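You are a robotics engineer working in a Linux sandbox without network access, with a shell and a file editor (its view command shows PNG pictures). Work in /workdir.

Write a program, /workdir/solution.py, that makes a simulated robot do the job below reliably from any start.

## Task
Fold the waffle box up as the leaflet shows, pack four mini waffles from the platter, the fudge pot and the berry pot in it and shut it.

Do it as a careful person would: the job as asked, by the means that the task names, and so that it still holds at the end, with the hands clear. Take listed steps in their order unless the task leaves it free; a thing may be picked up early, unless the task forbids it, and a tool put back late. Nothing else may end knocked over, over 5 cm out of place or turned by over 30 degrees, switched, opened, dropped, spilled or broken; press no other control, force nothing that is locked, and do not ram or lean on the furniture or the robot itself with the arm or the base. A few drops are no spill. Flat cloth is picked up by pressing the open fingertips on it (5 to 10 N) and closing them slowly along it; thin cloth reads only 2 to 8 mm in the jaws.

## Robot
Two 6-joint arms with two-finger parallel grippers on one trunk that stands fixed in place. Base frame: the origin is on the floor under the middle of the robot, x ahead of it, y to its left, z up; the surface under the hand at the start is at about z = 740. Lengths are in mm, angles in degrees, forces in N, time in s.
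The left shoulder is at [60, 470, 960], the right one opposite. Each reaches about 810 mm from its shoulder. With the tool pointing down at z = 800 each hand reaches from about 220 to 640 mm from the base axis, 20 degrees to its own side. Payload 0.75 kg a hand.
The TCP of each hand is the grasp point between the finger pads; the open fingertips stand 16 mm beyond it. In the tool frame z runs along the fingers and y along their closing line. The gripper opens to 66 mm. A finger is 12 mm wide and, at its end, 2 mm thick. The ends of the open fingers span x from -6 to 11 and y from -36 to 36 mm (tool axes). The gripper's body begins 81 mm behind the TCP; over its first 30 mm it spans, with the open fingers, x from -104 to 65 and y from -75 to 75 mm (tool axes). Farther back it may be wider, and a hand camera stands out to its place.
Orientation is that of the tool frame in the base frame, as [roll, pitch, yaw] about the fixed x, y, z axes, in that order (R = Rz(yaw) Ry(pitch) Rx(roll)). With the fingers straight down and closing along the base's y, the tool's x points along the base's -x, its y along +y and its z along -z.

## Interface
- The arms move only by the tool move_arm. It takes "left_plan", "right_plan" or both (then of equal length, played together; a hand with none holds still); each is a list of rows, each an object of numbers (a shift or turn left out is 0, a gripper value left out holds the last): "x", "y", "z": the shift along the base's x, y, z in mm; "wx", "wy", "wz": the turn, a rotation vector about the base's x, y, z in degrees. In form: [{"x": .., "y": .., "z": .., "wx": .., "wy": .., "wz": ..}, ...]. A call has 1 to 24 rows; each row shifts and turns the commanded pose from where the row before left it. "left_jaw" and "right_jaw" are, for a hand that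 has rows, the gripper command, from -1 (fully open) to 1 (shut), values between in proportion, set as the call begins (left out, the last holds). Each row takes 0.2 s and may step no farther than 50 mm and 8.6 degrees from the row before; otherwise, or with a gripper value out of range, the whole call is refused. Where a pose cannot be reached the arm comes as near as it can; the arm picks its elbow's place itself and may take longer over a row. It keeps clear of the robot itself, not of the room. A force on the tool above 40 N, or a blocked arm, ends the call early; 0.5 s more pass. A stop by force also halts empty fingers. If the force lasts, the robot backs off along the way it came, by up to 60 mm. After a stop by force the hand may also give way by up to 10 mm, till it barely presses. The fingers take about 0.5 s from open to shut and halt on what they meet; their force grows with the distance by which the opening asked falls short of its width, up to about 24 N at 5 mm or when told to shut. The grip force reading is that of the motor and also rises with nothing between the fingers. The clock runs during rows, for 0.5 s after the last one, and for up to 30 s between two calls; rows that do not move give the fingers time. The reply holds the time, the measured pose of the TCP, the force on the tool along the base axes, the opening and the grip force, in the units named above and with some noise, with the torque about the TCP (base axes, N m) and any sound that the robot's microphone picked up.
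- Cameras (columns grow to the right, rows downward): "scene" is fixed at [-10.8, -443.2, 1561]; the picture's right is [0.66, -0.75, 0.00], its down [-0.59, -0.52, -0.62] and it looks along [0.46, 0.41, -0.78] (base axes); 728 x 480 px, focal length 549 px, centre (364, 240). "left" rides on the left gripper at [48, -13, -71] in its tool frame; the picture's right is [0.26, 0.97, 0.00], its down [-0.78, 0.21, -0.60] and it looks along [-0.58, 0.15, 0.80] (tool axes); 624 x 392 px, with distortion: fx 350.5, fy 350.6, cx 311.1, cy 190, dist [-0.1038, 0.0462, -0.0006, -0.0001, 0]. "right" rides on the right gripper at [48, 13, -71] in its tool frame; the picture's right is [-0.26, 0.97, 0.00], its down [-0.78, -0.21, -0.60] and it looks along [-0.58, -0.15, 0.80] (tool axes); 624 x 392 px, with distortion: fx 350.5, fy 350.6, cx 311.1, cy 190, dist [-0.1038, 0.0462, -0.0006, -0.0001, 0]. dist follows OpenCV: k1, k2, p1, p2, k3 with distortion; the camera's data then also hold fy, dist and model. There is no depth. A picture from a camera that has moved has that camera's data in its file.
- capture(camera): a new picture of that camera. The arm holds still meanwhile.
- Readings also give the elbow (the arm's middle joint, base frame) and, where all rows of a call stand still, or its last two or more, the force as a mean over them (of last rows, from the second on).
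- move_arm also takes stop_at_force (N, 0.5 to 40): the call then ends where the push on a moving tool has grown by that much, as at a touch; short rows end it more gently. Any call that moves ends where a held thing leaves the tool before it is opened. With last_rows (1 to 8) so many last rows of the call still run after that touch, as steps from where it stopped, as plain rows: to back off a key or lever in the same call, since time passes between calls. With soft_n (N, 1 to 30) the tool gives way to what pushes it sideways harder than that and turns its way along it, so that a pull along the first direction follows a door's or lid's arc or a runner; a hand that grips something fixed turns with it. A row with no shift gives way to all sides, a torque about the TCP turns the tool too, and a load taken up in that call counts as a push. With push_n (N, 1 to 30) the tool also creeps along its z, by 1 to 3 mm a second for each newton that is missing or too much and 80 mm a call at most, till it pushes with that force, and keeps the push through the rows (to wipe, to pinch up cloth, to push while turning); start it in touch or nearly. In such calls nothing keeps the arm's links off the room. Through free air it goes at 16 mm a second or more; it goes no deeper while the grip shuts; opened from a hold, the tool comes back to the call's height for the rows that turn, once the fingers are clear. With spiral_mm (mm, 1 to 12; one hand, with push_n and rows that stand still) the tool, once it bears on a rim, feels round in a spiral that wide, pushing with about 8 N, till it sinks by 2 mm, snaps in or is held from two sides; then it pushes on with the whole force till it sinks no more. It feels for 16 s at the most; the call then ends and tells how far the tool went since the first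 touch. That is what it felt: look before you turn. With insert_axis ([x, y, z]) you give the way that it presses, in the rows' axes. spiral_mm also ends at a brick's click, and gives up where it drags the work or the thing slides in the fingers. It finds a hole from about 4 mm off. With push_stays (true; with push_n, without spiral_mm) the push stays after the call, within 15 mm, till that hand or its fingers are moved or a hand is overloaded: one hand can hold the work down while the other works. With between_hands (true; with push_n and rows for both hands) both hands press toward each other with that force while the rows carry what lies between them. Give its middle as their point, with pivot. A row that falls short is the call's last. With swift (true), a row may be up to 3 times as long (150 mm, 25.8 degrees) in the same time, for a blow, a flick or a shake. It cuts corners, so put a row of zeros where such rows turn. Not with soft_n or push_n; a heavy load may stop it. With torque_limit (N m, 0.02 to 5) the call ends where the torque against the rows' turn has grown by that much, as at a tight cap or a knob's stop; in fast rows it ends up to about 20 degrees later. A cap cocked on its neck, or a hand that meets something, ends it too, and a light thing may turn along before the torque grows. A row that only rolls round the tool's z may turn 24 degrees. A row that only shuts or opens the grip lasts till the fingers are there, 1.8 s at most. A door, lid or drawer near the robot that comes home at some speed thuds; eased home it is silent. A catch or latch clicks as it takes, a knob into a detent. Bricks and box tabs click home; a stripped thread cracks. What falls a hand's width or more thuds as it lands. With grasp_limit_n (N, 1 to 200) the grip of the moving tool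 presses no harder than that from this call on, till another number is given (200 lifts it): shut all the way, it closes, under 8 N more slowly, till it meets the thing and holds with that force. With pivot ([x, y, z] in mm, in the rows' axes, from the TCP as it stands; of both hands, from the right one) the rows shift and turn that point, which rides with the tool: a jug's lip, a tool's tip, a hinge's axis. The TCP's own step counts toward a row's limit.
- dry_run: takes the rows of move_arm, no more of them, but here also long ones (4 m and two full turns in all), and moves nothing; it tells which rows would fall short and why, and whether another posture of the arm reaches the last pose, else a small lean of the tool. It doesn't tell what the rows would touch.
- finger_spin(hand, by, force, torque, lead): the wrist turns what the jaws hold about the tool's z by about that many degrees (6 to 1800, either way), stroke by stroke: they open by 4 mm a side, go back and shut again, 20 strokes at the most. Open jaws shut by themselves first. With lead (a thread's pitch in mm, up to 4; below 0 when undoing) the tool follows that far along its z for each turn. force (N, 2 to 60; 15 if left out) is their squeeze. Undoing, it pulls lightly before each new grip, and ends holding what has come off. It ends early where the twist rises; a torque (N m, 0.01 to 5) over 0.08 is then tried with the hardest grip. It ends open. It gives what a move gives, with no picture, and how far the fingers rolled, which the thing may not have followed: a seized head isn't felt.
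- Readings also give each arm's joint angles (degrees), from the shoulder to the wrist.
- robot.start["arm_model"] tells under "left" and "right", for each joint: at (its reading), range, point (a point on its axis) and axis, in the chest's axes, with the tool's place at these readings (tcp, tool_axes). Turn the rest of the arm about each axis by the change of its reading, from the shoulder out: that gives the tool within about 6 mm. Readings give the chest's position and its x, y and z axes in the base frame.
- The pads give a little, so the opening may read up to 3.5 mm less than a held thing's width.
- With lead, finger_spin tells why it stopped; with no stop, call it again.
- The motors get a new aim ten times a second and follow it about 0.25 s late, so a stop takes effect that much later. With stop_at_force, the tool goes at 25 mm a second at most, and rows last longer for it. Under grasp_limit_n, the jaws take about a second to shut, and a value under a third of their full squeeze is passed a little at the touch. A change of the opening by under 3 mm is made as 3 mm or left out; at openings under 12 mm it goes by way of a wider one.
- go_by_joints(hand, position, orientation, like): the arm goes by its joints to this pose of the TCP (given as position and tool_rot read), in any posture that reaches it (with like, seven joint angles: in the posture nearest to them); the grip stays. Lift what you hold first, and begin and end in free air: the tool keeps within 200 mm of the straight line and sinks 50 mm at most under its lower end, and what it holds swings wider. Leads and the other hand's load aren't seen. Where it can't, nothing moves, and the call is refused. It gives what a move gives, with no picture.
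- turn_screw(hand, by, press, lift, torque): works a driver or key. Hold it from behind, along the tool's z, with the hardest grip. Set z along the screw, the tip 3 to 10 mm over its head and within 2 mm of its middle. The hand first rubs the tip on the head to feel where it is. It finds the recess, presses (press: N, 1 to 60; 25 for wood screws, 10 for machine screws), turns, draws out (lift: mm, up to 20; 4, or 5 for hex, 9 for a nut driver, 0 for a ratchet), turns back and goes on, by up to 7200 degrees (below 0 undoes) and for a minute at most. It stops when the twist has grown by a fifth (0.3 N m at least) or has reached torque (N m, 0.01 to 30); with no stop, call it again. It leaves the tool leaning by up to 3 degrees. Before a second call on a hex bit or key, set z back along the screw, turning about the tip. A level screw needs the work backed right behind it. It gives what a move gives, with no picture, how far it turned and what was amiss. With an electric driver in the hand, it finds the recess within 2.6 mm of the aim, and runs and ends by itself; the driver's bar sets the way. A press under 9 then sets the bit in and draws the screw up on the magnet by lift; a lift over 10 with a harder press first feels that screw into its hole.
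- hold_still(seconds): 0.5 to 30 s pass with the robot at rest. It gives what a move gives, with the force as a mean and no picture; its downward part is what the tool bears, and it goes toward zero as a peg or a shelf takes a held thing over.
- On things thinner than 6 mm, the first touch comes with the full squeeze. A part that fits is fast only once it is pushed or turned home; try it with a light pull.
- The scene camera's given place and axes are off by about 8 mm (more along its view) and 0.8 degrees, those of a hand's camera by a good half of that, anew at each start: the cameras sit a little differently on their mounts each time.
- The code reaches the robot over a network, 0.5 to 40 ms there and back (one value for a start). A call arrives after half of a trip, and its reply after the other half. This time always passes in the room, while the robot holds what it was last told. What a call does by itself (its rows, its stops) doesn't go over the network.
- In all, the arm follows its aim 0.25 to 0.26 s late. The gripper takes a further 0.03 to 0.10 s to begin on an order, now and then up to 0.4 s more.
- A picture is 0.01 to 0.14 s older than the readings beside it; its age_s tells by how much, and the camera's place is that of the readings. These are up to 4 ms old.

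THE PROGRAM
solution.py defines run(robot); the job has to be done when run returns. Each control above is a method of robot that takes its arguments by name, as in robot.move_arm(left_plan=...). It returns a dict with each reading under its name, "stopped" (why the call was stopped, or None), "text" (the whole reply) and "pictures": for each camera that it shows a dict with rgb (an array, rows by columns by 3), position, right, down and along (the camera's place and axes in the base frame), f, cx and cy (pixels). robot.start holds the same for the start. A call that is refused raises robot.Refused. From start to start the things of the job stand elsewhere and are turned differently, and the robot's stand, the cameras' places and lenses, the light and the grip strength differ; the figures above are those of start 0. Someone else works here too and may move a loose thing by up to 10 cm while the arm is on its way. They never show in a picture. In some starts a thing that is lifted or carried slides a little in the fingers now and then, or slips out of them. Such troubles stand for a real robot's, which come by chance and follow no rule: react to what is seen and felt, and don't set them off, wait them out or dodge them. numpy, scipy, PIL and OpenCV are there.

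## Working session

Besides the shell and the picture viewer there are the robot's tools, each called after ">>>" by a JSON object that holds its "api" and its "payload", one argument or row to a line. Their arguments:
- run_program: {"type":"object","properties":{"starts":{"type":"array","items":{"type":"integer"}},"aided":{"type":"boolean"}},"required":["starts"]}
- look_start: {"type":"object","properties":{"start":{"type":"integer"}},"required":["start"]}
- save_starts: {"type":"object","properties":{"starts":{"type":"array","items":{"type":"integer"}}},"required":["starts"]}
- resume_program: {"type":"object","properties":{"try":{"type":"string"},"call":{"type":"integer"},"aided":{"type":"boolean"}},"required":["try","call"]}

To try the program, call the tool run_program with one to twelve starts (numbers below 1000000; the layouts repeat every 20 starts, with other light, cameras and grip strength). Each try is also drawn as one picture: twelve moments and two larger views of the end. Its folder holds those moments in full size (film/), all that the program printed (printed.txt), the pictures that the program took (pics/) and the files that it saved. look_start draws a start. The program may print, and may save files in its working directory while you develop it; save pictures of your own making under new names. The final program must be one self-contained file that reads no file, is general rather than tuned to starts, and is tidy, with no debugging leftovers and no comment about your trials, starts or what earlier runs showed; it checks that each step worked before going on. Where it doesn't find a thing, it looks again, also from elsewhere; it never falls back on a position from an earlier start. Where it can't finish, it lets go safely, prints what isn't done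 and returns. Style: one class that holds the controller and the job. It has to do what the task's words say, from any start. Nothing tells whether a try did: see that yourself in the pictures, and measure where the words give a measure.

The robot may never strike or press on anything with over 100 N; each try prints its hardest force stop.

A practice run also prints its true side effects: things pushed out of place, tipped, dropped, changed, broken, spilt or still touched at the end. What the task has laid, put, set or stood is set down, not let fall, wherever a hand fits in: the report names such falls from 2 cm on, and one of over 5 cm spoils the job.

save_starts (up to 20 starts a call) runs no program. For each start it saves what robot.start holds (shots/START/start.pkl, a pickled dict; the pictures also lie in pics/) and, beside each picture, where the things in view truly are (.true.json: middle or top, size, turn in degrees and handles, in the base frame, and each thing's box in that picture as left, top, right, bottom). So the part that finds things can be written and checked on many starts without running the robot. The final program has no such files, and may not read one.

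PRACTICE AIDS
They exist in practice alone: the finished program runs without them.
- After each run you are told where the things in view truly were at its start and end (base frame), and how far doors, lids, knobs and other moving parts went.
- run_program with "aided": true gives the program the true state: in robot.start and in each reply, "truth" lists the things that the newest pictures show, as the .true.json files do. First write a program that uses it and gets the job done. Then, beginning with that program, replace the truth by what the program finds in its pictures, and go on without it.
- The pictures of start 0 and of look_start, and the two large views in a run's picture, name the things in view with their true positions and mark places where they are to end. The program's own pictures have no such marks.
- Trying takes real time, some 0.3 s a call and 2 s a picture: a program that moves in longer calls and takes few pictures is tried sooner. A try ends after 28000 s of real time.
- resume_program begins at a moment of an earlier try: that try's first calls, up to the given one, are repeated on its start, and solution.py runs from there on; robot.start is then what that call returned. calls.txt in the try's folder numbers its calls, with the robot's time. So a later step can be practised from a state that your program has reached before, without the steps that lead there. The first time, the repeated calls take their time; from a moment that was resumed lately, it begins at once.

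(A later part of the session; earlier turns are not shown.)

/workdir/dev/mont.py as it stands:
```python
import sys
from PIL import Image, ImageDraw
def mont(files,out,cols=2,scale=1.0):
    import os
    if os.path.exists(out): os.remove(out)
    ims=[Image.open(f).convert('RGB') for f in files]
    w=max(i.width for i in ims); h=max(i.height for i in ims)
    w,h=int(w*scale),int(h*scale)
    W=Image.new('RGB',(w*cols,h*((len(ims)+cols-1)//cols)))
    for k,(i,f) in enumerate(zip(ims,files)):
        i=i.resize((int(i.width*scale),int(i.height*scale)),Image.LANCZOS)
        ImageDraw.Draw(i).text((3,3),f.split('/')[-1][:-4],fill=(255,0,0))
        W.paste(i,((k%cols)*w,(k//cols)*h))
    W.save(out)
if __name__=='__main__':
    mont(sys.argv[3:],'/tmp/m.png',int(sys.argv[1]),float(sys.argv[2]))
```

```bash
cd /workdir && cat src/f_fold.py
```

```text
    # -------------------------------------------------------------------- moving the box

    def drag_blank(self, goal, slack=1):
        """Slide the open blank over the table under the fingertips of both hands."""
        grips = {LEFT: (vec(-30, 190, 0), -45, 10), RIGHT: (vec(-30, -110, 0), 50, 25)}

        def poses(frame, height):
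            return {hand: [placed((place + height * Z, leaning(azimuth - frame[2], tilt),
                                   vec(7, 0, 16)), frame)]
                    for hand, (place, azimuth, tilt) in grips.items()}

        for _ in range(4):
            if self.is_at(goal, 10 * slack, 3 * slack):
                return
            for hand, (place, azimuth, tilt) in grips.items():
                self.swing(hand, (place + 80 * Z, leaning(azimuth - self.box[2], tilt), TIP), gap=SHUT)
            self.look()
            start, end = self.box, self.box + 1.1 * (goal - self.box)
            self.follow(poses(start, 12))
            self.follow(poses(start, 4), speed=4)
            self.follow(poses(start, 4), pushes=dict.fromkeys(HANDS, -10 * Z), rows=3)
            pulls = {hand: 4.5 * unit(poses(end, 4)[hand][0][0] - poses(start, 4)[hand][0][0]) - 10 * Z
                     for hand in HANDS}
            self.follow(poses(start, 4), pushes=pulls, rows=2)
            way = [poses(frame, 4) for frame in steps(start, end, 4)]
            self.follow({hand: [step[hand][0] for step in way] for hand in HANDS}, speed=10)
            self.follow(poses(end, 4), pushes=dict.fromkeys(HANDS, 0 * Z), rows=2)
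            self.follow(poses(end, 80), gaps=dict.fromkeys(HANDS, OPEN))
            self.state[BOX] = goal
            self.park(RIGHT)
            self.look(LEFT)
        raise RuntimeError("the blank does not come to its place")

    def carry(self, hand, pose, start, goal):
        """Slide the box over the table by a wall that the hand holds."""
        self.follow({hand: [placed(pose, frame) for frame in steps(start, goal, 5)]},
                    speed=12, spin=3, pushes={hand: 0 * Z})
        self.state[BOX] += goal - start

    def clamp(self, hand, thickness=2):
        """Shut the jaws on card and make sure that it is between them."""
        self.move(hand, gap=SHUT, grip=FULL_GRIP, rows=5)
        self.check_hold(hand, thickness)

    def check_hold(self, hand, thickness=2):
        if not 0.5 * thickness < self.gap(hand) < thickness + 3:
            raise RuntimeError(f"the {hand} hand does not hold the card")

    def hold_floor(self):
        """Press the box's floor onto the table with the left hand's open fingers."""
        def pose(height):
            return vec(0, 58, height), leaning(-90, 37, 180), vec(-6, 0, 16)

        if self.floor_held:
            return
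        if self.folds["front wall"] < 10:
            self.drag_blank(FOR_FRONT, 2)
        self.approach(LEFT, pose(68), OPEN)
        self.move(LEFT, pose(11))
        self.move(LEFT, pose(3), speed=4)
        self.move(LEFT, push=-20 * Z, rows=4)
        self.floor_held = True

    def lift_off(self, hand, height=70):
        self.move(hand, push=0 * Z, rows=2)
        self.shift(hand, height * Z)

    def hold_tray(self):
        """Take the finished front wall in the right hand."""
        self.approach(RIGHT, tray_pose(95), 40, self.lid_scans())
        self.tray_frame = self.box
        self.move(RIGHT, tray_pose(25))
        self.settle(RIGHT)
        self.clamp(RIGHT, 8.4)

    def bring_tray(self, goal, slack=1):
        """Slide the tray to a place by its front wall and press it onto the table there."""
        if self.tray_frame is None:
            self.hold_tray()
        for _ in range(2):
            if not self.is_at(goal, 8 * slack, 4 * slack):
                self.move(RIGHT, push=0 * Z, rows=2)
                start, self.tray_frame = self.tray_frame, self.tray_frame + goal - self.box
                self.carry(RIGHT, tray_pose(25.5), start, self.tray_frame)
                self.look(LEFT, scans=self.lid_scans())
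        self.move(RIGHT, tray_pose(25), frame=self.tray_frame, push=-11 * Z, rows=4)

    def lid_scans(self):
        return {"back wall": (0, 92)} if self.folds["back wall"] > 0 else {}

    def leave_tray_at(self, goal):
        if self.tray_frame is not None or not self.is_at(goal, 25, 10):
            self.bring_tray(goal)
            self.move(RIGHT, push=0 * Z, rows=2)
            self.move(RIGHT, gap=32, rows=3)
            self.move(RIGHT, tray_pose(100), frame=self.tray_frame)
            self.tray_frame = None

    # --------------------------------------------------------------------------- folding

    def crease(self, hand, panel, hinge, out, length, angle):
        """Pinch a flat panel, which is too thin to be taken hold of, till it stands at `angle`."""
        for count in range(6):
            if self.folds[panel] < angle:
                self.pinch_up(hand, panel, hinge, out, length, count == 0 and self.folds[panel] < 6)
        if self.folds[panel] < angle - 4:
            raise RuntimeError(f"the {panel} does not lift off the table")

    def pinch_up(self, hand, panel, hinge, out, length, flat):
        """Press one fingertip down inside a hinge and lift the panel's edge with the other."""
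        level, tilt = -2.6, 25 if flat else 37
        inside = 8.5 if flat or length > WALL else 6
        landing = min(inside, 60 - length)

        def pose(height, angle, gap, inside=inside):
            return pinch_pose(hinge, out, inside, height, angle, gap)

        self.move(hand, pose(9, level, OPEN, landing), gap=OPEN)
        self.settle(hand)
        self.move(hand, pose(4.5, level, OPEN, landing), pose(3, level, OPEN), speed=3)
        self.move(hand, push=-18 * Z, rows=4)
        span = inside + length * cos(self.folds[panel])
        self.move(hand, pose(3, level, span), gap=span - 8, grip=10 if flat else 14, rows=5)
        span = self.gap(hand)
        self.move(hand, *[pose(3, angle, span) for angle in steps(level, tilt, 8)], spin=2.5,
                  push=(-16 if flat else -12) * Z)
        if not flat:
            self.wait(8)
        span = min(OPEN, self.gap(hand) + 5)
        self.move(hand, pose(3, tilt - 4, span), pose(3, tilt - 8, span), pose(4, tilt - 8, span),
                  gap=span, grip=FULL_GRIP, push=0 * Z, spin=4)
        self.move(hand, *[pose(7, angle, OPEN) for angle in np.linspace(tilt - 8, 0, 4)],
                  pose(45, 0, OPEN), gap=OPEN, spin=5)
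        self.folds[panel] += 10
        self.look(hand, scans={panel: (0, 60)})

    def take_side(self, hinge, out, angle, bite):
        """Close the upright jaws on the last `bite` mm of a leaning side, which sets it upright.

        The edge sticks to the outer pad, so the hand has to rise with it. Returns how far
        from the hinge the fingertips end."""
        def pose(span, gap):
            slope, radius = atan(bite, span), WALL - np.hypot(bite, span)
            return pinch_pose(hinge, out, 2 * sin(slope) - radius * cos(slope),
                              3 + radius * sin(slope), 0, gap)

        span = bite * cos(angle) / sin(angle)
        wide = min(OPEN, span + 30)
        astride = pose(span, wide if span > 20 else span + 3)
        self.move(LEFT, backed(astride, 45), gap=wide)
        self.move(LEFT, backed(astride, 5))
        self.settle(LEFT)
        self.move(LEFT, astride, speed=3)
        self.move(LEFT, pose(span, span + 3), gap=max(13, span + 5), rows=3)
        self.move(LEFT, gap=SHUT, grip=18, rows=4)
        self.move(LEFT, *[pose(span, span + 3) for span in steps(span, 0, 6)], rows=3)
        self.move(LEFT, wall_pose(hinge, out, 90, WALL - bite + 1), rows=3)
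        self.clamp(LEFT)
        return WALL - bite + 1

    def bend_side(self, sx, hinge):
        """Bend a side so far in that it springs back to upright.

        A low side needs a deep bite, and then the gripper's body limits the bend."""
        panel, out = f"{SIDES[sx]} side", sx * X
        angle = self.folds[panel]
        bite, limit = (min(WALL * sin(angle), 27), 135) if angle < 65 else (19, 145)
        radius = self.take_side(hinge, out, angle, bite)

        def pose(fold):
            return wall_pose(hinge, out, fold, radius)

        self.carry(LEFT, pose(90), self.box, FOR_FRONT if sx > 0 else FOR_SIDES)
        self.move(LEFT, *map(pose, steps(90, limit, 7)), push=-5 * Z, spin=4)
        self.check_hold(LEFT)
        self.wait(30 if limit > 140 else 12)
        self.move(LEFT, *map(pose, steps(limit, 88, 7)), push=0 * Z, spin=5)
        self.move(LEFT, gap=30, rows=3)
        self.move(LEFT, backed(pose(88), 65), gap=44)
        self.folds[panel] = 0.595 * limit
        if limit > 140:
            self.folds.update({f"{SIDES[sx]} {end} ear": -7 for end in ENDS.values()})
        self.look(LEFT, scans={panel: (20, 100)})

    def fold_side(self, sx):
        panel, hinge = f"{SIDES[sx]} side", vec(sx * SIDE_HINGE, 70, 0)
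        if self.folds[panel] < 45:
            self.drag_blank(FOR_SIDES, 1 if sx < 0 else 3)
        self.approach(LEFT, pinch_pose(hinge, sx * X, 6, 75, 0, OPEN), OPEN, {panel: (0, 95)})
        self.crease(LEFT, panel, hinge, sx * X, WALL, 27)
        for _ in range(3):
            if 23 <= self.folds[panel] < 84:
                self.bend_side(sx, hinge)
        if self.folds[panel] < 80:
            raise RuntimeError(f"the {panel} does not stand")

    def fold_ear(self, sx, sy):
        """Take an ear from above and turn it so far in that it springs back to square."""
        panel, hand = f"{SIDES[sx]} {ENDS[sy]} ear", LEFT if sy > 0 else RIGHT

        def pose(angle, height=33):
            return ear_pose(sx, sy, angle, height)

        def measure(expected):
            camera = self.approach(hand, pose(max(-6, expected), 100), 44)
            seen = ear_angle(sx, sy, camera, self.state)
            self.folds[panel] = expected if seen is None else max(-6, seen)
            return self.folds[panel]

        if hand == RIGHT:
            self.hold_floor()
        else:
            self.bring_tray(FOR_FRONT, 3)
        start = measure(self.folds[panel])
        self.move(hand, pose(start, 70), pose(start))
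        self.settle(hand)
        self.folds[panel] = (start + 45) % 120
        self.clamp(hand)
        self.move(hand, *map(pose, steps(start, 147, 12)))
        self.check_hold(hand)
        self.folds[panel] = 87
        self.wait(30)
        self.move(hand, *map(pose, steps(147, 88, 4)), spin=7)
        self.move(hand, gap=22, rows=3)
        self.move(hand, pose(88, 100))
        if measure(87) < 78:
            raise RuntimeError(f"the {panel} springs back too far")

    def raise_front(self):
        """Crease the top of the front wall, then lift the wall by the card beyond that crease."""
        hinge = -147.6 * Y

        def lifting(wall, top, tilt):
            return profile_pose(on_front_flap(wall, top, 32), 90 + tilt, -33)

        self.hold_floor()
        self.approach(RIGHT, pinch_pose(hinge, -Y, 6, 75, 0, OPEN), OPEN, {"wall top": (0, 60)})
        self.crease(RIGHT, "wall top", hinge, -Y, WALL_TOP + INNER_WALL, 20)
        self.move(RIGHT, *[profile_pose(vec(0, y, z), 90 + tilt, -33)
                           for y, z, tilt in ((-200, 60, 15), (-213, 45, 35), (-210, 14, 45))])
        self.move(RIGHT, profile_pose(vec(0, -185, 9), 135, -33), speed=8)
        for wall, top, tilt in ((0, 42, 45), (20, 44, 45), (45, 44, 45), (70, 44, 42),
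                                (89, 44, 35), (90, 65, 30), (90, 85, 22), (90, 100, 15)):
            self.move(RIGHT, lifting(wall, top, tilt), speed=6,
                      push=(1.5 if wall < 80 else 3.5) * heading(90 - wall - top))
        self.wait(15)
        self.move(RIGHT, *[lifting(wall, top, 30) for wall, top in ((85, 85), (75, 70), (60, 60), (45, 55))],
                  push=0 * Z, speed=8)
        self.move(RIGHT, profile_pose(vec(0, -75, 116), 115, 33), profile_pose(vec(0, -145, 116), 115, 33))
        self.folds.update({"front wall": 52, "wall top": 56, "inner wall": 5})
        self.look(RIGHT, scans=FRONT_SCANS)
        if self.folds["front wall"] < 35:
            raise RuntimeError("the front wall does not stay up")

    def roll_inner_wall(self):
        """Roll the inner wall over the ears, squeeze it home and click its tabs into the floor."""
        def inner(place, tilt, gap):
            return profile_pose(place, 90 + tilt, gap / 2)

        def outer(y, z, gap, slope=90):
            return profile_pose(vec(0, y, z), slope, -gap / 2)

        self.hold_floor()
        self.swing(RIGHT, inner(vec(0, -145, 116), 25, OPEN), gap=OPEN)
        self.move(RIGHT, inner(vec(0, -140, 82), 25, OPEN))
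        for wall, top in ((60, 55), (88, 65), (90, 92)):
            self.move(RIGHT, inner(on_front_flap(wall, top, 45), 25, OPEN), speed=6,
                      push=(1.5 if wall < 80 else 3) * heading(90 - wall - top))
        gap = 51
        self.move(RIGHT, inner(vec(0, -51, 52), 10, gap), gap=gap, rows=4, spin=4)
        for dip in (12, 24, 36, 46, 55, 63, 69):
            place = vec(0, -89.9, 52.4) + (40 + dip / 30) * heading(-dip) + HALF_CARD * heading(90 - dip)
            self.move(RIGHT, inner(place, max(0, 10 - dip / 3), place[1] + 98.5), gap=gap,
                      push=-5 * Z, rows=3, spin=4)
            self.settle(RIGHT, 2, 1)
            gap = place[1] + 98.5
        self.move(RIGHT, outer(-98.5, 10, gap), gap=gap, rows=3)
        self.move(RIGHT, outer(-98.2, 10, 10), gap=SHUT, grip=FULL_GRIP, push=0 * Z, rows=3)
        for _ in range(4):
            self.move(RIGHT, outer(-98.2, 10, 10, 96), outer(-98.2, 10, 10), rows=8)
            if self.gap(RIGHT) < 9.5:
                break
        for grip in (12, 8, 5, 3, 2):
            self.move(RIGHT, gap=SHUT, grip=grip, rows=8)
        self.move(RIGHT, outer(-98.2, 8, 10), push=-8 * Z, rows=5)
        self.move(RIGHT, gap=33, rows=10)
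        self.move(RIGHT, outer(-108, 20, 33), outer(-108, 80, 33), push=0 * Z, grip=FULL_GRIP)

        def on_top(height):
            return vec(0, -92, height), leaning(90, 0), vec(3.5, 0, 16)

        self.move(RIGHT, on_top(75), on_top(62), gap=OPEN)
        self.settle(RIGHT)
        self.move(RIGHT, on_top(57), speed=3)
        self.move(RIGHT, on_top(55), push=-15 * Z, rows=5)
        self.lift_off(RIGHT, 45)
        if "click" not in self.sounds:
            raise RuntimeError("the tabs did not click")
        self.folds.update({"front wall": 90, "wall top": 86, "inner wall": 94})
        for which in SIDES.values():
            self.folds.update({f"{which} side": 90, f"{which} front ear": 90})
        self.lift_off(LEFT, 90)
        self.floor_held = False

    def raise_back_wall(self):
        """Tip the tray so that the flap comes off the table, and raise wall and lid by it."""
        self.swing(LEFT, profile_pose(vec(0, 380, 200), 60), gap=OPEN)
        self.bring_tray(FOR_BACK)
        self.swing(LEFT, backed(flap_pose(11.5, 0, 14, 20), 80), gap=OPEN)
        self.move(RIGHT, push=0 * Z, rows=2)
        self.move(RIGHT, tray_pose(25, 15), frame=self.tray_frame, spin=2.5)
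        self.move(LEFT, flap_pose(11.5, 0, 14, 20))
        self.settle(LEFT)
        self.clamp(LEFT)
        tilts = (10, 5, 0)
        self.follow({LEFT: [placed(flap_pose(rise, 0, tilt), self.box) for rise, tilt in zip((20, 28, 36), tilts)],
                     RIGHT: [placed(tray_pose(25, tilt), self.tray_frame) for tilt in tilts]}, spin=3)
        self.move(RIGHT, push=-10 * Z, rows=4)
        self.move(LEFT, *[flap_pose(rise, 0) for rise in steps(36, 97, 8)], spin=5)
        self.check_hold(LEFT)
        self.wait(30)
        self.move(LEFT, *[flap_pose(rise, 0) for rise in steps(97, 40, 6)], spin=5)
        self.move(LEFT, gap=OPEN, rows=3)
        self.move(LEFT, backed(flap_pose(38, 0), 80))
        self.folds["back wall"] = 35
        self.look(LEFT, scans={"back wall": (0, 70), "lid": (-15, 15)})
        if self.lid_rise() < 22:
            raise RuntimeError("the back wall does not stay up")

    def lid_rise(self):
        """The slope of the line from the back hinge to the wings' middle."""
        wall = self.folds["back wall"]
        end = WALL * heading(wall) + 147 * heading(wall + self.folds["lid"])
        return atan(end[2], end[1])

    def fold_wing(self, sx):
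        """Take a wing in the air and roll it so far in that it springs back to square."""
        panel = f"{SIDES[sx]} wing"
        self.bring_tray(FOR_FLAP if sx > 0 else FOR_BACK)
        self.approach(LEFT, backed(wing_pose(sx, self.lid_rise(), 0), 85), OPEN,
                      {"back wall": (10, 70), panel: (-20, 100)})
        rise, start = self.lid_rise(), self.folds[panel]
        held = min(rise, 33) if sx > 0 else rise
        self.move(LEFT, backed(wing_pose(sx, rise, start), 70), wing_pose(sx, rise, start))
        self.settle(LEFT)
        self.clamp(LEFT)
        for low, high in ((start, 90), (90, 130), (130, 156)):
            self.move(LEFT, *[wing_pose(sx, held, fold) for fold in steps(low, high, 6)])
        self.check_hold(LEFT)
        self.wait(30)
        self.move(LEFT, *[wing_pose(sx, held, fold) for fold in steps(156, 92, 6)])
        self.move(LEFT, wing_pose(sx, rise, 92), gap=25, rows=3)
        self.move(LEFT, backed(wing_pose(sx, rise, 92), 80))
        self.folds[panel] = 89
        self.swing(LEFT, profile_pose(vec(45 * sx, 260, 260), 80, lean=-25), gap=OPEN)
        self.look(LEFT, scans={"back wall": (10, 70), panel: (0, 100), "flap": (-30, 30)})
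        if self.folds[panel] < 83:
            raise RuntimeError(f"the {panel} springs back too far")

    def fold_flap(self):
        self.bring_tray(FOR_FLAP)
        rise, start = self.lid_rise(), self.folds["flap"]
        self.swing(LEFT, backed(flap_pose(rise, start), 70), gap=OPEN)
        self.move(LEFT, flap_pose(rise, start))
        self.settle(LEFT)
        self.clamp(LEFT)
        self.move(LEFT, *[flap_pose(45, fold) for fold in np.linspace(0, 105, 11)], spin=5)
        self.check_hold(LEFT)
        self.wait(15)
        self.move(LEFT, *[flap_pose(45, fold) for fold in steps(105, 62, 5)])
        self.move(LEFT, flap_pose(42, 62), gap=25, rows=3)
        self.move(LEFT, backed(flap_pose(42, 62), 80))
        self.folds["flap"] = 61
        self.look(LEFT, scans={"back wall": (10, 70), "flap": (0, 90)})
        self.park(LEFT)
        if self.folds["flap"] < 45:
            raise RuntimeError("the flap springs back too far")
```

```bash
cd /workdir && cat dev/hooks.py dev/build.py dev/sum.sh dev/tr.sh dev/off.py dev/p1.py dev/p2.py dev/p5.py; ls shots | tr '\n' ' '
```

```text
# ======================================================================= development hooks
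import pickle, os, traceback, zlib
np.set_printoptions(precision=1, suppress=True, linewidth=200)
TRUE_NAME = {'near side':'left side','far side':'right side','near front ear':'left front ear','far front ear':'right front ear','near back ear':'left back ear','far back ear':'right back ear','near wing':'left lid wing','far wing':'right lid wing','flap':'lid flap'}
SHORT = {'near side':'N','far side':'F','near front ear':'Nfe','far front ear':'Ffe','near back ear':'Nbe','far back ear':'Fbe','near wing':'Nw','far wing':'Fw','flap':'flap','front wall':'fw','wall top':'top','inner wall':'in','back wall':'bw','lid':'lid'}
class Spy:
    def __init__(c, robot): c._r=robot; c.n=0; c.Refused=robot.Refused; c.start=robot.start; c.truth={}; c.raw=None; c.t=0; c.things=[]
    def __getattr__(c, k):
        f=getattr(c._r,k)
        def g(**kw):
            c.n+=1
            try: r=f(**kw)
            except c.Refused as e: log('REFUSED',k,str(e)[:150]); raise
            c.t=r.get('t',c.t)
            if k=='capture':
                c.raw=r['pictures'][kw['camera']]; c.things=r.get('truth') or []
                for t in c.things: c.truth[t['name'].replace('waffle box ','')]=t
            if r.get('stopped'): log(f'  #{c.n} STOP',r['stopped'][:80])
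            if 'out of reach' in r.get('text',''): log(f'  #{c.n} SHORT',[l[:300] for l in r['text'].splitlines() if 'out of reach' in l])
            if r.get('heard'): log(f'  #{c.n} HEARD',r['heard'])
            return r
        return g
def log(*a,to=('log.txt','trace.txt')):
    for n in to:
        with open(n,'a') as f: print(*a,file=f)
class Dev(WaffleBoxJob):
    gauge=np.zeros(2)
    def picture(self, name):
        p=super().picture(name); r=self.robot
        rec={k:v for k,v in vars(p).items() if k!='tone'}; rec.update(n=r.n,palette=self.palettes[name],gap=None if name==SCENE else self.gap(name),truth=r.things)
        self.shots.append(rec)
        with open('shots.pkl','ab') as f: pickle.dump(dict(rec,state=self.state,by=traceback.extract_stack()[-2].name),f)
        return p
    def versus(self):
        T=self.robot.truth; b=T.get('waffle box'); out=''
        if b: out+='d(%.1f %.1f %.1f|%d)'%(*(self.box-[*b['centre'][:2],b['yaw']]),b['tilt'])
        for n,s in SHORT.items():
            t=T.get(TRUE_NAME.get(n,n),{}).get('now'); e=self.state[FOLD[n]]
            if t is not None and (abs(t-self.told.get(n,0))>2.5 or abs(t-e)>4): out+=f' {s}={t:.0f}/{e:.0f}'; self.told[n]=t
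        return out
    def fit_box(self,*a):
        r=super().fit_box(*a); self.fits.append('%d:%d'%r[1:]); return r
    def look(self,*hands,scans=None):
        self.robot.truth={}; self.shots=[]; self.fits=[]; before=(self.state.copy(),dict(self.folds))
        try: return super().look(*hands,scans=scans)
        finally:
            log(f'  #{self.robot.n} t{self.robot.t:.0f} look {"".join(h[0] for h in hands)} (%.0f %.0f %.0f)'%tuple(self.box),self.versus(),*self.fits,self.held() if self.laden else '')
            self.mark(f'n{self.robot.n}')
            with open('looks.pkl','ab') as f: pickle.dump(dict(n=self.robot.n,shots=self.shots,before=before,scans=scans,state=self.state,truth=self.robot.truth),f)
    def peek(self,tag='',cam=SCENE):
        self.robot.truth={}; self.robot.capture(camera=cam); T=self.robot.truth; b=T.get('waffle box')
        log(f'  #{self.robot.n} peek',tag,b and (b['centre'][:2],b['yaw'],b['tilt']),' '.join(f"{s}={T[TRUE_NAME.get(n,n)]['now']:.0f}" for n,s in SHORT.items() if abs(T.get(TRUE_NAME.get(n,n),{}).get('now',0))>2))
    def calibrate(self):
        self.shots=[]
        try: super().calibrate()
        finally:
            log('  cal',self.versus(),self.error(LEFT),self.error(RIGHT),self.state[ERRORS[SCENE]])
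            pickle.dump(self.shots,open(f'cal{self.robot.n}.pkl','wb'))
    def rep(self,hand,tag=''):
        a=linkage(hand,self.true_joints(hand),self.error(hand)); B=turn(-self.box[2]*Z); g=self.gap(hand)
        tips=[B@(a.tcp+a.tool@(TIP+k*g/2*Y)-vec(*self.box[:2],TABLE)) for k in (1,-1)]
        I=lambda v,f='%.1f':','.join(f%x for x in v)
        log(f'    #{self.robot.n}',tag,hand[0],*map(I,tips[:1+(g>9)]),'g',g,'%.0f'%self.reply[hand+'_finger_force'],'F',I(B@self.reply[hand+'_contact_force'],'%.0f'),'lag',I(B@self.lag(hand),'%.0f'),to=['trace.txt'])
    def play(self,paths,*a,**k):
        try: return super().play(paths,*a,**k)
        finally:
            f=[f for f in traceback.extract_stack() if f.name not in('play','follow','move','swing','shift','clamp','settle')][-1]
            for h in paths: self.rep(h,f'{f.name}:{f.lineno}')
            if getattr(self,'trace',None): self.peek(cam=SCENE if self.trace is True else self.trace)
    def check_hold(self,hand,thickness=2):
        log(f'  #{self.robot.n} hold {hand[0]} gap',self.gap(hand),'lag',turn(-self.box[2]*Z)@self.lag(hand)); super().check_hold(hand,thickness)
    def logged(self,step):
        def f():
            try: step()
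            except RuntimeError as e: log('ERR',*[f'{f.name}:{f.lineno}' for f in traceback.extract_tb(e.__traceback__)[1:]],str(e)[:90]); raise
        return f
    def goods_truth(self):
        return ' '.join(t['name'][0]+'(%.0f %.0f %.0f|%.0f %d)'%(*self.in_box_frame(vec(*t['centre'][:2])+self.gauge),t['centre'][2]-740,wrap(t['yaw']-self.box[2],90),t['tilt']) for t in self.robot.things if 'mini' in t['name'] or 'pot' in t['name'])
    def say(self,things): return ' '.join(t.kind.name[0]+'(%.0f %.0f|%.0f)'%(*self.in_box_frame(t.frame),wrap(t.frame[2]-self.box[2],90)) for t in things)
    def look_in_box(self,n):
        r=super().look_in_box(n); b=self.robot.truth.get('waffle box')
        if b: self.gauge=self.box[:2]-b['centre'][:2]
        log('    in box',self.say(r)); log('      true',self.goods_truth()); return r
    def seek(self,kind):
        r=super().seek(kind); log(f'    #{self.robot.n} seek',self.say(r)); log('      true',self.goods_truth(),to=['trace.txt']); return r
    def pick_up(self,thing,az):
        r=super().pick_up(thing,az); log(f'    #{self.robot.n} pick',self.say([thing]),'az %.0f'%az,'h',thing.height,r,self.gap(RIGHT)); return r
    def held(self):
        a=linkage(RIGHT,self.true_joints(RIGHT),self.error(RIGHT)); tip=a.tcp+a.tool@vec(3.5,0,16)
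        T=[t for t in self.robot.things if 'mini' in t['name'] or 'pot' in t['name']]
        if not T: return ''
        t=min(T,key=lambda t:np.linalg.norm(vec(*t['centre'])-tip))
        return ' held(%.0f %.0f %.0f|%d) g%.0f'%(*((vec(*t['centre'])+np.r_[self.gauge,0]-tip)@turn(self.box[2]*Z)),t['tilt'],self.gap(RIGHT))
    def put_down(self,kind,slot):
        super().put_down(kind,slot); log(f'    #{self.robot.n} put',slot[:2],'held at',self.goods_truth(),to=['trace.txt']); log('    put',slot[:2],to=['log.txt'])
    def mark(self,i):
        pickle.dump(({k:v for k,v in vars(self).items() if k not in('robot','shots','reply','no','trace')},{k:v for k,v in self.reply.items() if k!='pictures'},self.robot.n),open(f'mark{i}.pkl','wb'))
def run(robot):
    job=Dev(Spy(robot)); job.told={}; job.shots=[]; first=0
    job.no=int(re.findall(r'start(\d+)',os.getcwd())[-1]); RESUME=RESUMES.get(job.no); log('clock',__import__('time').strftime('%H:%M:%S'))
    if RESUME:
        first=RESUME[1]; d,job.reply,job.robot.n=pickle.load(open(f'/workdir/runs/{RESUME[0]}/mark{first}.pkl','rb')); vars(job).update(d)
    else: job.begin()
    plan=job.plan(); job.trace=None
    if isinstance(first,str):
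        job.folds.update({n:job.state[FOLD[n]] for n in CARD.names})
        try: first=trial(job)
        except Exception as e: log(*[f'{f.name}:{f.lineno}' for f in traceback.extract_tb(e.__traceback__)],repr(e)[:90]); print('FAILED',repr(e)[:90]); first=None
        if first is None: job.mark(f'n{job.robot.n}'); job.peek('end'); return
    for i in range(first,min(len(plan),LAST+1)):
        job.mark(i); log(f'== {i} #{job.robot.n} t{job.robot.t:.0f}',plan[i][0])
        try:
            if not job.attempt(plan[i][0],job.logged(plan[i][1]),plan[i][2]): print('GAVE UP',i,plan[i][0]); log('GAVE UP'); break
        except Exception as e:
            log(*[f'{f.name}:{f.lineno}' for f in traceback.extract_tb(e.__traceback__)],repr(e)[:90]); print('FAILED',i,plan[i][0],repr(e)[:90]); break
    else: job.mark(i+1); log(f'== {i+1} #{job.robot.n} end'); print('done')
    job.peek('end')
"""build.py final | dev [LAST] [RUN STAGE]..."""
import sys,glob,pickle
a=sys.argv[1:]
src=''.join(open(f).read() for f in sorted(glob.glob('/workdir/src/[a-h]_*.py')))
if a[0]=='final': src+=open('/workdir/src/z_main.py').read()
else:
    res={int(r.split('start')[1]):(r,int(m) if m.isdigit() else m) for r,m in zip(a[2::2],a[3::2])}
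    src+=f'RESUMES={res!r}; LAST={int(a[1]) if len(a)>1 else 99}\n'+open('/workdir/dev/hooks.py').read()
    if any(isinstance(m,str) for r,m in res.values()): src+=open('/workdir/dev/trial.py').read()
    for r,m in res.values(): print('resume',r,'call',pickle.load(open(f'/workdir/runs/{r}/mark{m}.pkl','rb'))[2])
compile(src,'solution.py','exec'); open('/workdir/solution.py','w').write(src); print(src.count('\n'),'lines')
#!/bin/bash
# summary of a multi-start run: sum.sh RUN
for d in runs/$1_start*; do
  echo "--- $d $(grep -E '^== ' $d/log.txt | tail -1 | cut -c1-40) | $(tail -1 $d/log.txt | sed -E 's/.*peek end//' | cut -c1-110)"
  grep -E 'ERR|STOP|SHORT|REFUSED|GAVE|Error' $d/log.txt | grep -v 'held thing left' | cut -c1-170 | head -${2:-6}
done
#!/bin/bash
# compact trace: tr.sh RUN [pattern to drop]
cut -c1-190 runs/$1/trace.txt | sed -E 's/ (N|F|Nfe|Ffe|Nbe|Fbe|fw|top|in)=(8[5-9]|9[0-5])//g; s/^ +//' | awk '/peek/{sub(/^#[0-9]+ peek +/,""); printf "  => %s", $0; next} {printf "\n%s", $0} END{print ""}' | grep -v "${2:-zzzz}"
# offline helpers for the real program
import sys,pickle,json,glob,time
sys.path.insert(0,'/workdir/dev')
import numpy as np
np.set_printoptions(precision=2,suppress=True,linewidth=200)
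for f in sorted(glob.glob('/workdir/src/[a-d]_*.py')): exec(compile(open(f).read(),f,'exec'))
def mk(name,raw,joints=None,gap=66,last={}):
    p=SimpleNamespace(name=name,eye=vec(*raw['position']),axes=Rotation.from_matrix(np.column_stack([raw[k] for k in ('right','down','along')])).as_matrix(),focal=vec(raw['f'],raw.get('fy',raw['f'])),centre=vec(raw['cx'],raw['cy']),distortion=vec(*raw.get('dist',(0,)*5)),joints=joints,rgb=raw['rgb'])
    t=p.tone=tones(raw['rgb'])
    if name!='scene': hide_fingers(p,gap)
    g=palette(p,t)
    if g is not None: last[name]=g
    table,warm=last[name]; p.tone=((t-table)/vec(warm,warm,1)).astype(np.float32); p.warm=warm
    return p
def overlay(p,state,scale=1):
    cam=aimed(p,state); im=p.rgb.copy(); card=posed_card(state)
    if scale!=1: im=cv2.resize(im,None,fx=scale,fy=scale,interpolation=cv2.INTER_CUBIC)
    for u in project(cam,card.rim):
        if abs(u).max()<3000: cv2.circle(im,tuple(int(v) for v in ((u+.5)*scale-.5)*8),6,(255,0,0),-1,cv2.LINE_AA,3)
    return im
def show(ims,cols=3,out='/tmp/m.png'):
    from PIL import Image
    h=max(i.shape[0] for i in ims); w=max(i.shape[1] for i in ims); W=np.zeros((h*((len(ims)+cols-1)//cols),w*cols,3),np.uint8)
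    for k,i in enumerate(ims): W[k//cols*h:k//cols*h+i.shape[0],k%cols*w:k%cols*w+i.shape[1]]=i
    Image.fromarray(W).save(out)
from PIL import Image
def load_shot(run,rec,files=None):
    """rebuild a picture from a hooks record"""
    fs=files or sorted(glob.glob(f'/workdir/runs/{run}/pics/*_{rec["name"]}.json'))
    lines=[l.split() for l in open(f'/workdir/runs/{run}/calls.txt')]
    caps=[int(l[0]) for l in lines if l[-1]=='capture' and l[0].isdigit()]
    allp=[f for f in sorted(glob.glob(f'/workdir/runs/{run}/pics/*.png'),key=lambda f:int(f.split('/')[-1].split('_')[0])) if not f.split('/')[-1].startswith('000_')]
    f=allp[caps.index(rec['n'])-len(caps)]
    assert rec['name'] in f,(f,rec['name'])
    rgb=np.array(Image.open(f).convert('RGB'))
    p=SimpleNamespace(**rec,rgb=rgb,file=f); p.tone=tones(rgb)
    if p.name!='scene': hide_fingers(p,rec['gap'])
    table,warm=rec['palette']; p.tone=((p.tone-table)/vec(warm,warm,1)).astype(np.float32)
    return p
def pickles(f):
    f=open(f,'rb')
    while True:
        try: yield pickle.load(f)
        except EOFError: return
from off import *
def vis(p):
    t=np.moveaxis(p.tone,-1,0); return np.uint8(np.dstack([np.nan_to_num(f(*t)).clip(0,1) for f in (looks_like_sauce,looks_baked,looks_white)])*255)
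if __name__=='__main__':
    run=sys.argv[1]; ns=[int(a) for a in sys.argv[2:]]
    ims=[]
    for r in pickles(f'/workdir/runs/{run}/shots.pkl'):
        if r['n'] in ns:
            p=load_shot(run,r); ims+=[p.rgb,vis(p)]
    show(ims,2)
from off import *
ims=[]
for a in sys.argv[1:]:
    run,n=a.split(':')
    for L in pickles(f'/workdir/runs/{run}/looks.pkl'):
        if L['n']==int(n):
            for rec in L['shots']:
                p=load_shot(run,rec); im=overlay(p,L['state'])
                if p.name=='scene': im=cv2.resize(im[170:430,60:474],(624,392),interpolation=cv2.INTER_CUBIC)
                ims.append(im)
show(ims,2)
from off import *
def things_of(run,r,inside):
    p=load_shot(run,r); st=r['state']; cam=aimed(p,st); B=turn(st[2]*Z)[:2,:2]
    inb=lambda q:(q[...,:2]-st[:2])@B; fw=lambda g:np.abs(inb(g)).max(-1)-SIDE_HINGE
    t0=time.time(); T=[t for k in GOODS for t in find_things(k,cam,inside,(lambda g:fw(g)<-10) if inside else (lambda g:fw(g)>20))]
    b=[t for t in r['truth'] if t['name']=='waffle box']; g=st[:2]-b[0]['centre'][:2] if b else 0
    print(r['n'],'%.1fs'%(time.time()-t0),' '.join(t.kind.name[0]+'(%.0f %.0f|%.0f s%d)'%(*inb(t.frame),wrap(t.frame[2]-st[2],90),t.score) for t in T))
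    print('    true',' '.join(t['name'][0]+'(%.0f %.0f %.0f)'%(*inb(vec(*t['centre'][:2])+g),t['centre'][2]-740) for t in r['truth'] if ('mini' in t['name'] or 'pot' in t['name']) and (fw(vec(*t['centre']))<0)==inside))
if __name__=='__main__':
    run=sys.argv[1]
    for r in pickles(f'/workdir/runs/{run}/shots.pkl'):
        if r['name']=='right' and r['n']>int(sys.argv[2]) and r['by'] in('look','seek'): things_of(run,r,r['by']=='look')
0 1 10 11 12 13 14 15 16 17 18 19 2 20 21 22 23 24 25 26 27 28 29 3 30 31 4 5 6 7 8 9 
```

```bash
cd /workdir && ls runs/103_start36/pics | head; tail -8 runs/103_start36/log.txt; ls runs/103_start17/pics | tail -8; tail -12 runs/103_start17/log.txt; ls shots/0 shots/0/pics
```

```text
000_left.json
000_left.png
000_right.json
000_right.png
000_scene.json
000_scene.png
003_scene.json
003_scene.png
016_scene.json
016_scene.png
  cal d(-414.0 -75.0 21.0|0) [0. 0. 0. 0. 0. 0. 0. 0. 0. 0. 0. 0. 0. 0. 0. 0. 0.] [0. 0. 0. 0. 0. 0. 0. 0. 0. 0. 0. 0. 0. 0. 0. 0. 0.] [0. 0. 0. 0. 0. 0.]
ERR calibrate:1726 calibrate:973 picture:1700 picture:933 the scene camera does not see the table
  cal d(-414.0 -75.0 21.0|0) [0. 0. 0. 0. 0. 0. 0. 0. 0. 0. 0. 0. 0. 0. 0. 0. 0.] [0. 0. 0. 0. 0. 0. 0. 0. 0. 0. 0. 0. 0. 0. 0. 0. 0.] [0. 0. 0. 0. 0. 0.]
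ERR calibrate:1726 calibrate:973 picture:1700 picture:933 the scene camera does not see the table
  cal d(-414.0 -75.0 21.0|0) [0. 0. 0. 0. 0. 0. 0. 0. 0. 0. 0. 0. 0. 0. 0. 0. 0.] [0. 0. 0. 0. 0. 0. 0. 0. 0. 0. 0. 0. 0. 0. 0. 0. 0.] [0. 0. 0. 0. 0. 0.]
ERR calibrate:1726 calibrate:973 picture:1700 picture:933 the scene camera does not see the table
GAVE UP
  #47 peek end ([414.0, 75.0], -21.0, 0) 
130_left.json
130_left.png
133_left.json
133_left.png
136_right.json
136_right.png
148_scene.json
148_scene.png
clock 07:36:07
== 0 #2 t4 find the blank
  cal d(0.5 -11.8 -0.4|0) [0. 0. 0. 0. 0. 0. 0. 0. 0. 0. 0. 0. 0. 0. 0. 0. 0.] [0. 0. 0. 0. 0. 0. 0. 0. 0. 0. 0. 0. 0. 0. 0. 0. 0.] [-0.  -0.6 -7.8  0.6 -0.  -0. ]
ERR calibrate:1726 calibrate:983 picture:1700 picture:933 the right camera does not see the table
  cal d(0.2 -8.9 -0.4|0) [0. 0. 0. 0. 0. 0. 0. 0. 0. 0. 0. 0. 0. 0. 0. 0. 0.] [0. 0. 0. 0. 0. 0. 0. 0. 0. 0. 0. 0. 0. 0. 0. 0. 0.] [-0.1 -0.7 -8.7  0.7 -0.  -0. ]
ERR calibrate:1726 calibrate:983 picture:1700 picture:933 the right camera does not see the table
  cal d(0.6 -7.7 -0.4|0) [0. 0. 0. 0. 0. 0. 0. 0. 0. 0. 0. 0. 0. 0. 0. 0. 0.] [0. 0. 0. 0. 0. 0. 0. 0. 0. 0. 0. 0. 0. 0. 0. 0. 0.] [-0.1 -0.8 -9.1  0.8 -0.  -0. ]
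ERR calibrate:1726 calibrate:983 picture:1700 picture:933 the right camera does not see the table
  cal d(0.2 -7.3 -0.5|0) [0. 0. 0. 0. 0. 0. 0. 0. 0. 0. 0. 0. 0. 0. 0. 0. 0.] [0. 0. 0. 0. 0. 0. 0. 0. 0. 0. 0. 0. 0. 0. 0. 0. 0.] [-0.1 -1.  -9.2  0.8 -0.  -0. ]
ERR calibrate:1726 calibrate:983 picture:1700 picture:933 the right camera does not see the table
GAVE UP
  #123 peek end ([410.0, 70.0], 1.0, 0) 
shots/0:
pics
start.pkl

shots/0/pics:
000_left.json
000_left.png
000_left.true.json
000_right.json
000_right.png
000_right.true.json
000_scene.json
000_scene.png
000_scene.true.json
```

```bash
cd /workdir && python3 dev/mont.py 3 0.7 runs/103_start36/pics/000_scene.png runs/103_start36/pics/000_left.png runs/103_start36/pics/000_right.png runs/103_start17/pics/000_scene.png runs/103_start17/pics/133_left.png runs/103_start17/pics/136_right.png
```

```text
(no output)
```

View /tmp/m.png

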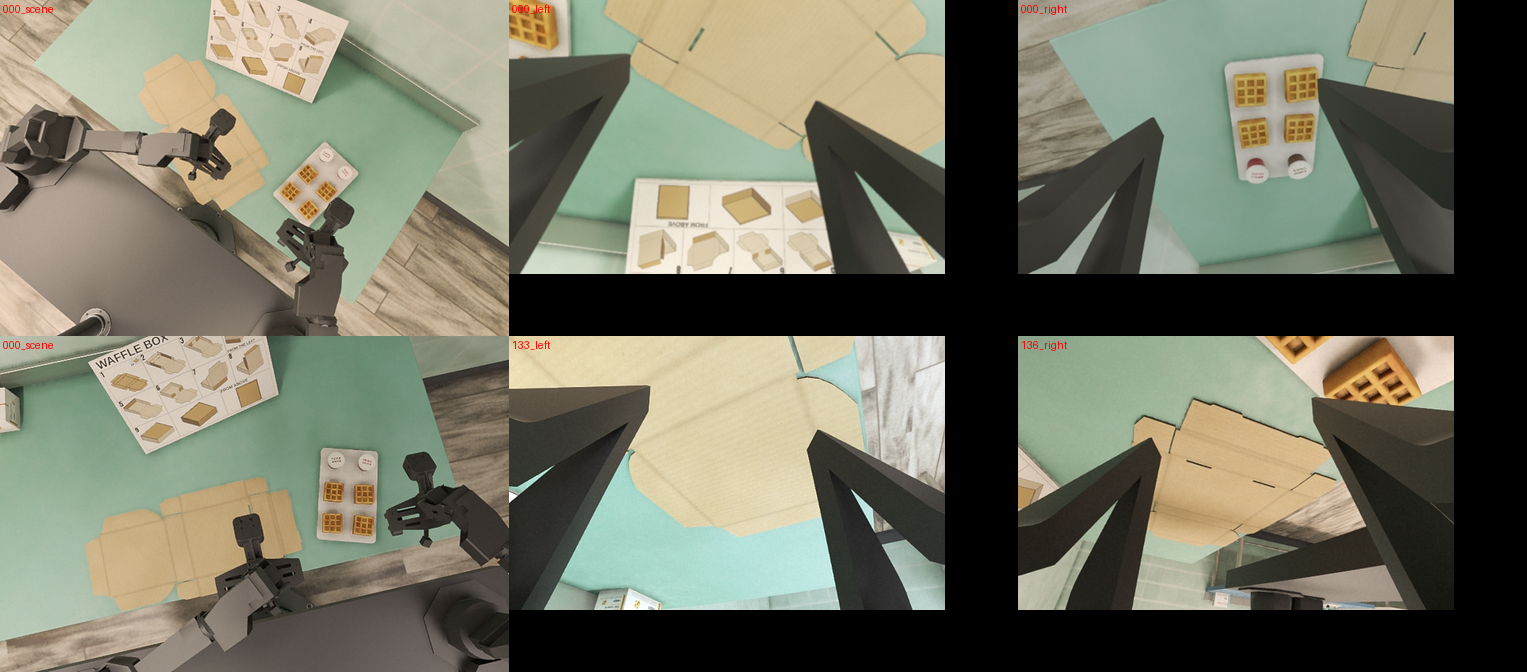

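>>> {"api": "save_starts", "payload": {
  "starts": [32,33,34,35,36,37,38,39,40,41,42,43,44,45,46,47,48,49,50,51]
}}

```text
shots/32: start.pkl, pics/000_scene.true.json, pics/000_right.true.json, pics/000_left.true.json
shots/33: start.pkl, pics/000_scene.true.json, pics/000_right.true.json, pics/000_left.true.json
shots/34: start.pkl, pics/000_scene.true.json, pics/000_right.true.json, pics/000_left.true.json
shots/35: start.pkl, pics/000_scene.true.json, pics/000_right.true.json, pics/000_left.true.json
shots/36: start.pkl, pics/000_scene.true.json, pics/000_right.true.json, pics/000_left.true.json
shots/37: start.pkl, pics/000_scene.true.json, pics/000_right.true.json, pics/000_left.true.json
shots/38: start.pkl, pics/000_scene.true.json, pics/000_right.true.json, pics/000_left.true.json
shots/39: start.pkl, pics/000_scene.true.json, pics/000_right.true.json, pics/000_left.true.json
shots/40: start.pkl, pics/000_scene.true.json, pics/000_right.true.json, pics/000_left.true.json
shots/41: start.pkl, pics/000_scene.true.json, pics/000_right.true.json, pics/000_left.true.json
shots/42: start.pkl, pics/000_scene.true.json, pics/000_right.true.json, pics/000_left.true.json
shots/43: start.pkl, pics/000_scene.true.json, pics/000_right.true.json, pics/000_left.true.json
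shots/44: start.pkl, pics/000_scene.true.json, pics/000_right.true.json, pics/000_left.true.json
shots/45: start.pkl, pics/000_scene.true.json, pics/000_right.true.json, pics/000_left.true.json
shots/46: start.pkl, pics/000_scene.true.json, pics/000_right.true.json, pics/000_left.true.json
shots/47: start.pkl, pics/000_scene.true.json, pics/000_right.true.json, pics/000_left.true.json
shots/48: start.pkl, pics/000_scene.true.json, pics/000_right.true.json, pics/000_left.true.json
shots/49: start.pkl, pics/000_scene.true.json, pics/000_right.true.json, pics/000_left.true.json
shots/50: start.pkl, pics/000_scene.true.json, pics/000_right.true.json, pics/000_left.true.json
shots/51: start.pkl, pics/000_scene.true.json, pics/000_right.true.json, pics/000_left.true.json
```

>>> {"api": "save_starts", "payload": {
  "starts": [52,53,54,55,56,57,58,59,60,61,62,63,64,65,66,67,68,69,70,71]
}}

```text
shots/52: start.pkl, pics/000_scene.true.json, pics/000_right.true.json, pics/000_left.true.json
shots/53: start.pkl, pics/000_scene.true.json, pics/000_right.true.json, pics/000_left.true.json
shots/54: start.pkl, pics/000_scene.true.json, pics/000_right.true.json, pics/000_left.true.json
shots/55: start.pkl, pics/000_scene.true.json, pics/000_right.true.json, pics/000_left.true.json
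shots/56: start.pkl, pics/000_scene.true.json, pics/000_right.true.json, pics/000_left.true.json
shots/57: start.pkl, pics/000_scene.true.json, pics/000_right.true.json, pics/000_left.true.json
shots/58: start.pkl, pics/000_scene.true.json, pics/000_right.true.json, pics/000_left.true.json
shots/59: start.pkl, pics/000_scene.true.json, pics/000_right.true.json, pics/000_left.true.json
shots/60: start.pkl, pics/000_scene.true.json, pics/000_right.true.json, pics/000_left.true.json
shots/61: start.pkl, pics/000_scene.true.json, pics/000_right.true.json, pics/000_left.true.json
shots/62: start.pkl, pics/000_scene.true.json, pics/000_right.true.json, pics/000_left.true.json
shots/63: start.pkl, pics/000_scene.true.json, pics/000_right.true.json, pics/000_left.true.json
shots/64: start.pkl, pics/000_scene.true.json, pics/000_right.true.json, pics/000_left.true.json
shots/65: start.pkl, pics/000_scene.true.json, pics/000_right.true.json, pics/000_left.true.json
shots/66: start.pkl, pics/000_scene.true.json, pics/000_right.true.json, pics/000_left.true.json
shots/67: start.pkl, pics/000_scene.true.json, pics/000_right.true.json, pics/000_left.true.json
shots/68: start.pkl, pics/000_scene.true.json, pics/000_right.true.json, pics/000_left.true.json
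shots/69: start.pkl, pics/000_scene.true.json, pics/000_right.true.json, pics/000_left.true.json
shots/70: start.pkl, pics/000_scene.true.json, pics/000_right.true.json, pics/000_left.true.json
shots/71: start.pkl, pics/000_scene.true.json, pics/000_right.true.json, pics/000_left.true.json
```

>>> {"api": "save_starts", "payload": {
  "starts": [72,73,74,75,76,77,78,79,80,81,82,83,84,85,86,87,88,89,90,91]
}}

```text
shots/72: start.pkl, pics/000_scene.true.json, pics/000_right.true.json, pics/000_left.true.json
shots/73: start.pkl, pics/000_scene.true.json, pics/000_right.true.json, pics/000_left.true.json
shots/74: start.pkl, pics/000_scene.true.json, pics/000_right.true.json, pics/000_left.true.json
shots/75: start.pkl, pics/000_scene.true.json, pics/000_right.true.json, pics/000_left.true.json
shots/76: start.pkl, pics/000_scene.true.json, pics/000_right.true.json, pics/000_left.true.json
shots/77: start.pkl, pics/000_scene.true.json, pics/000_right.true.json, pics/000_left.true.json
shots/78: start.pkl, pics/000_scene.true.json, pics/000_right.true.json, pics/000_left.true.json
shots/79: start.pkl, pics/000_scene.true.json, pics/000_right.true.json, pics/000_left.true.json
shots/80: start.pkl, pics/000_scene.true.json, pics/000_right.true.json, pics/000_left.true.json
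shots/81: start.pkl, pics/000_scene.true.json, pics/000_right.true.json, pics/000_left.true.json
shots/82: start.pkl, pics/000_scene.true.json, pics/000_right.true.json, pics/000_left.true.json
shots/83: start.pkl, pics/000_scene.true.json, pics/000_right.true.json, pics/000_left.true.json
shots/84: start.pkl, pics/000_scene.true.json, pics/000_right.true.json, pics/000_left.true.json
shots/85: start.pkl, pics/000_scene.true.json, pics/000_right.true.json, pics/000_left.true.json
shots/86: start.pkl, pics/000_scene.true.json, pics/000_right.true.json, pics/000_left.true.json
shots/87: start.pkl, pics/000_scene.true.json, pics/000_right.true.json, pics/000_left.true.json
shots/88: start.pkl, pics/000_scene.true.json, pics/000_right.true.json, pics/000_left.true.json
shots/89: start.pkl, pics/000_scene.true.json, pics/000_right.true.json, pics/000_left.true.json
shots/90: start.pkl, pics/000_scene.true.json, pics/000_right.true.json, pics/000_left.true.json
shots/91: start.pkl, pics/000_scene.true.json, pics/000_right.true.json, pics/000_left.true.json
```

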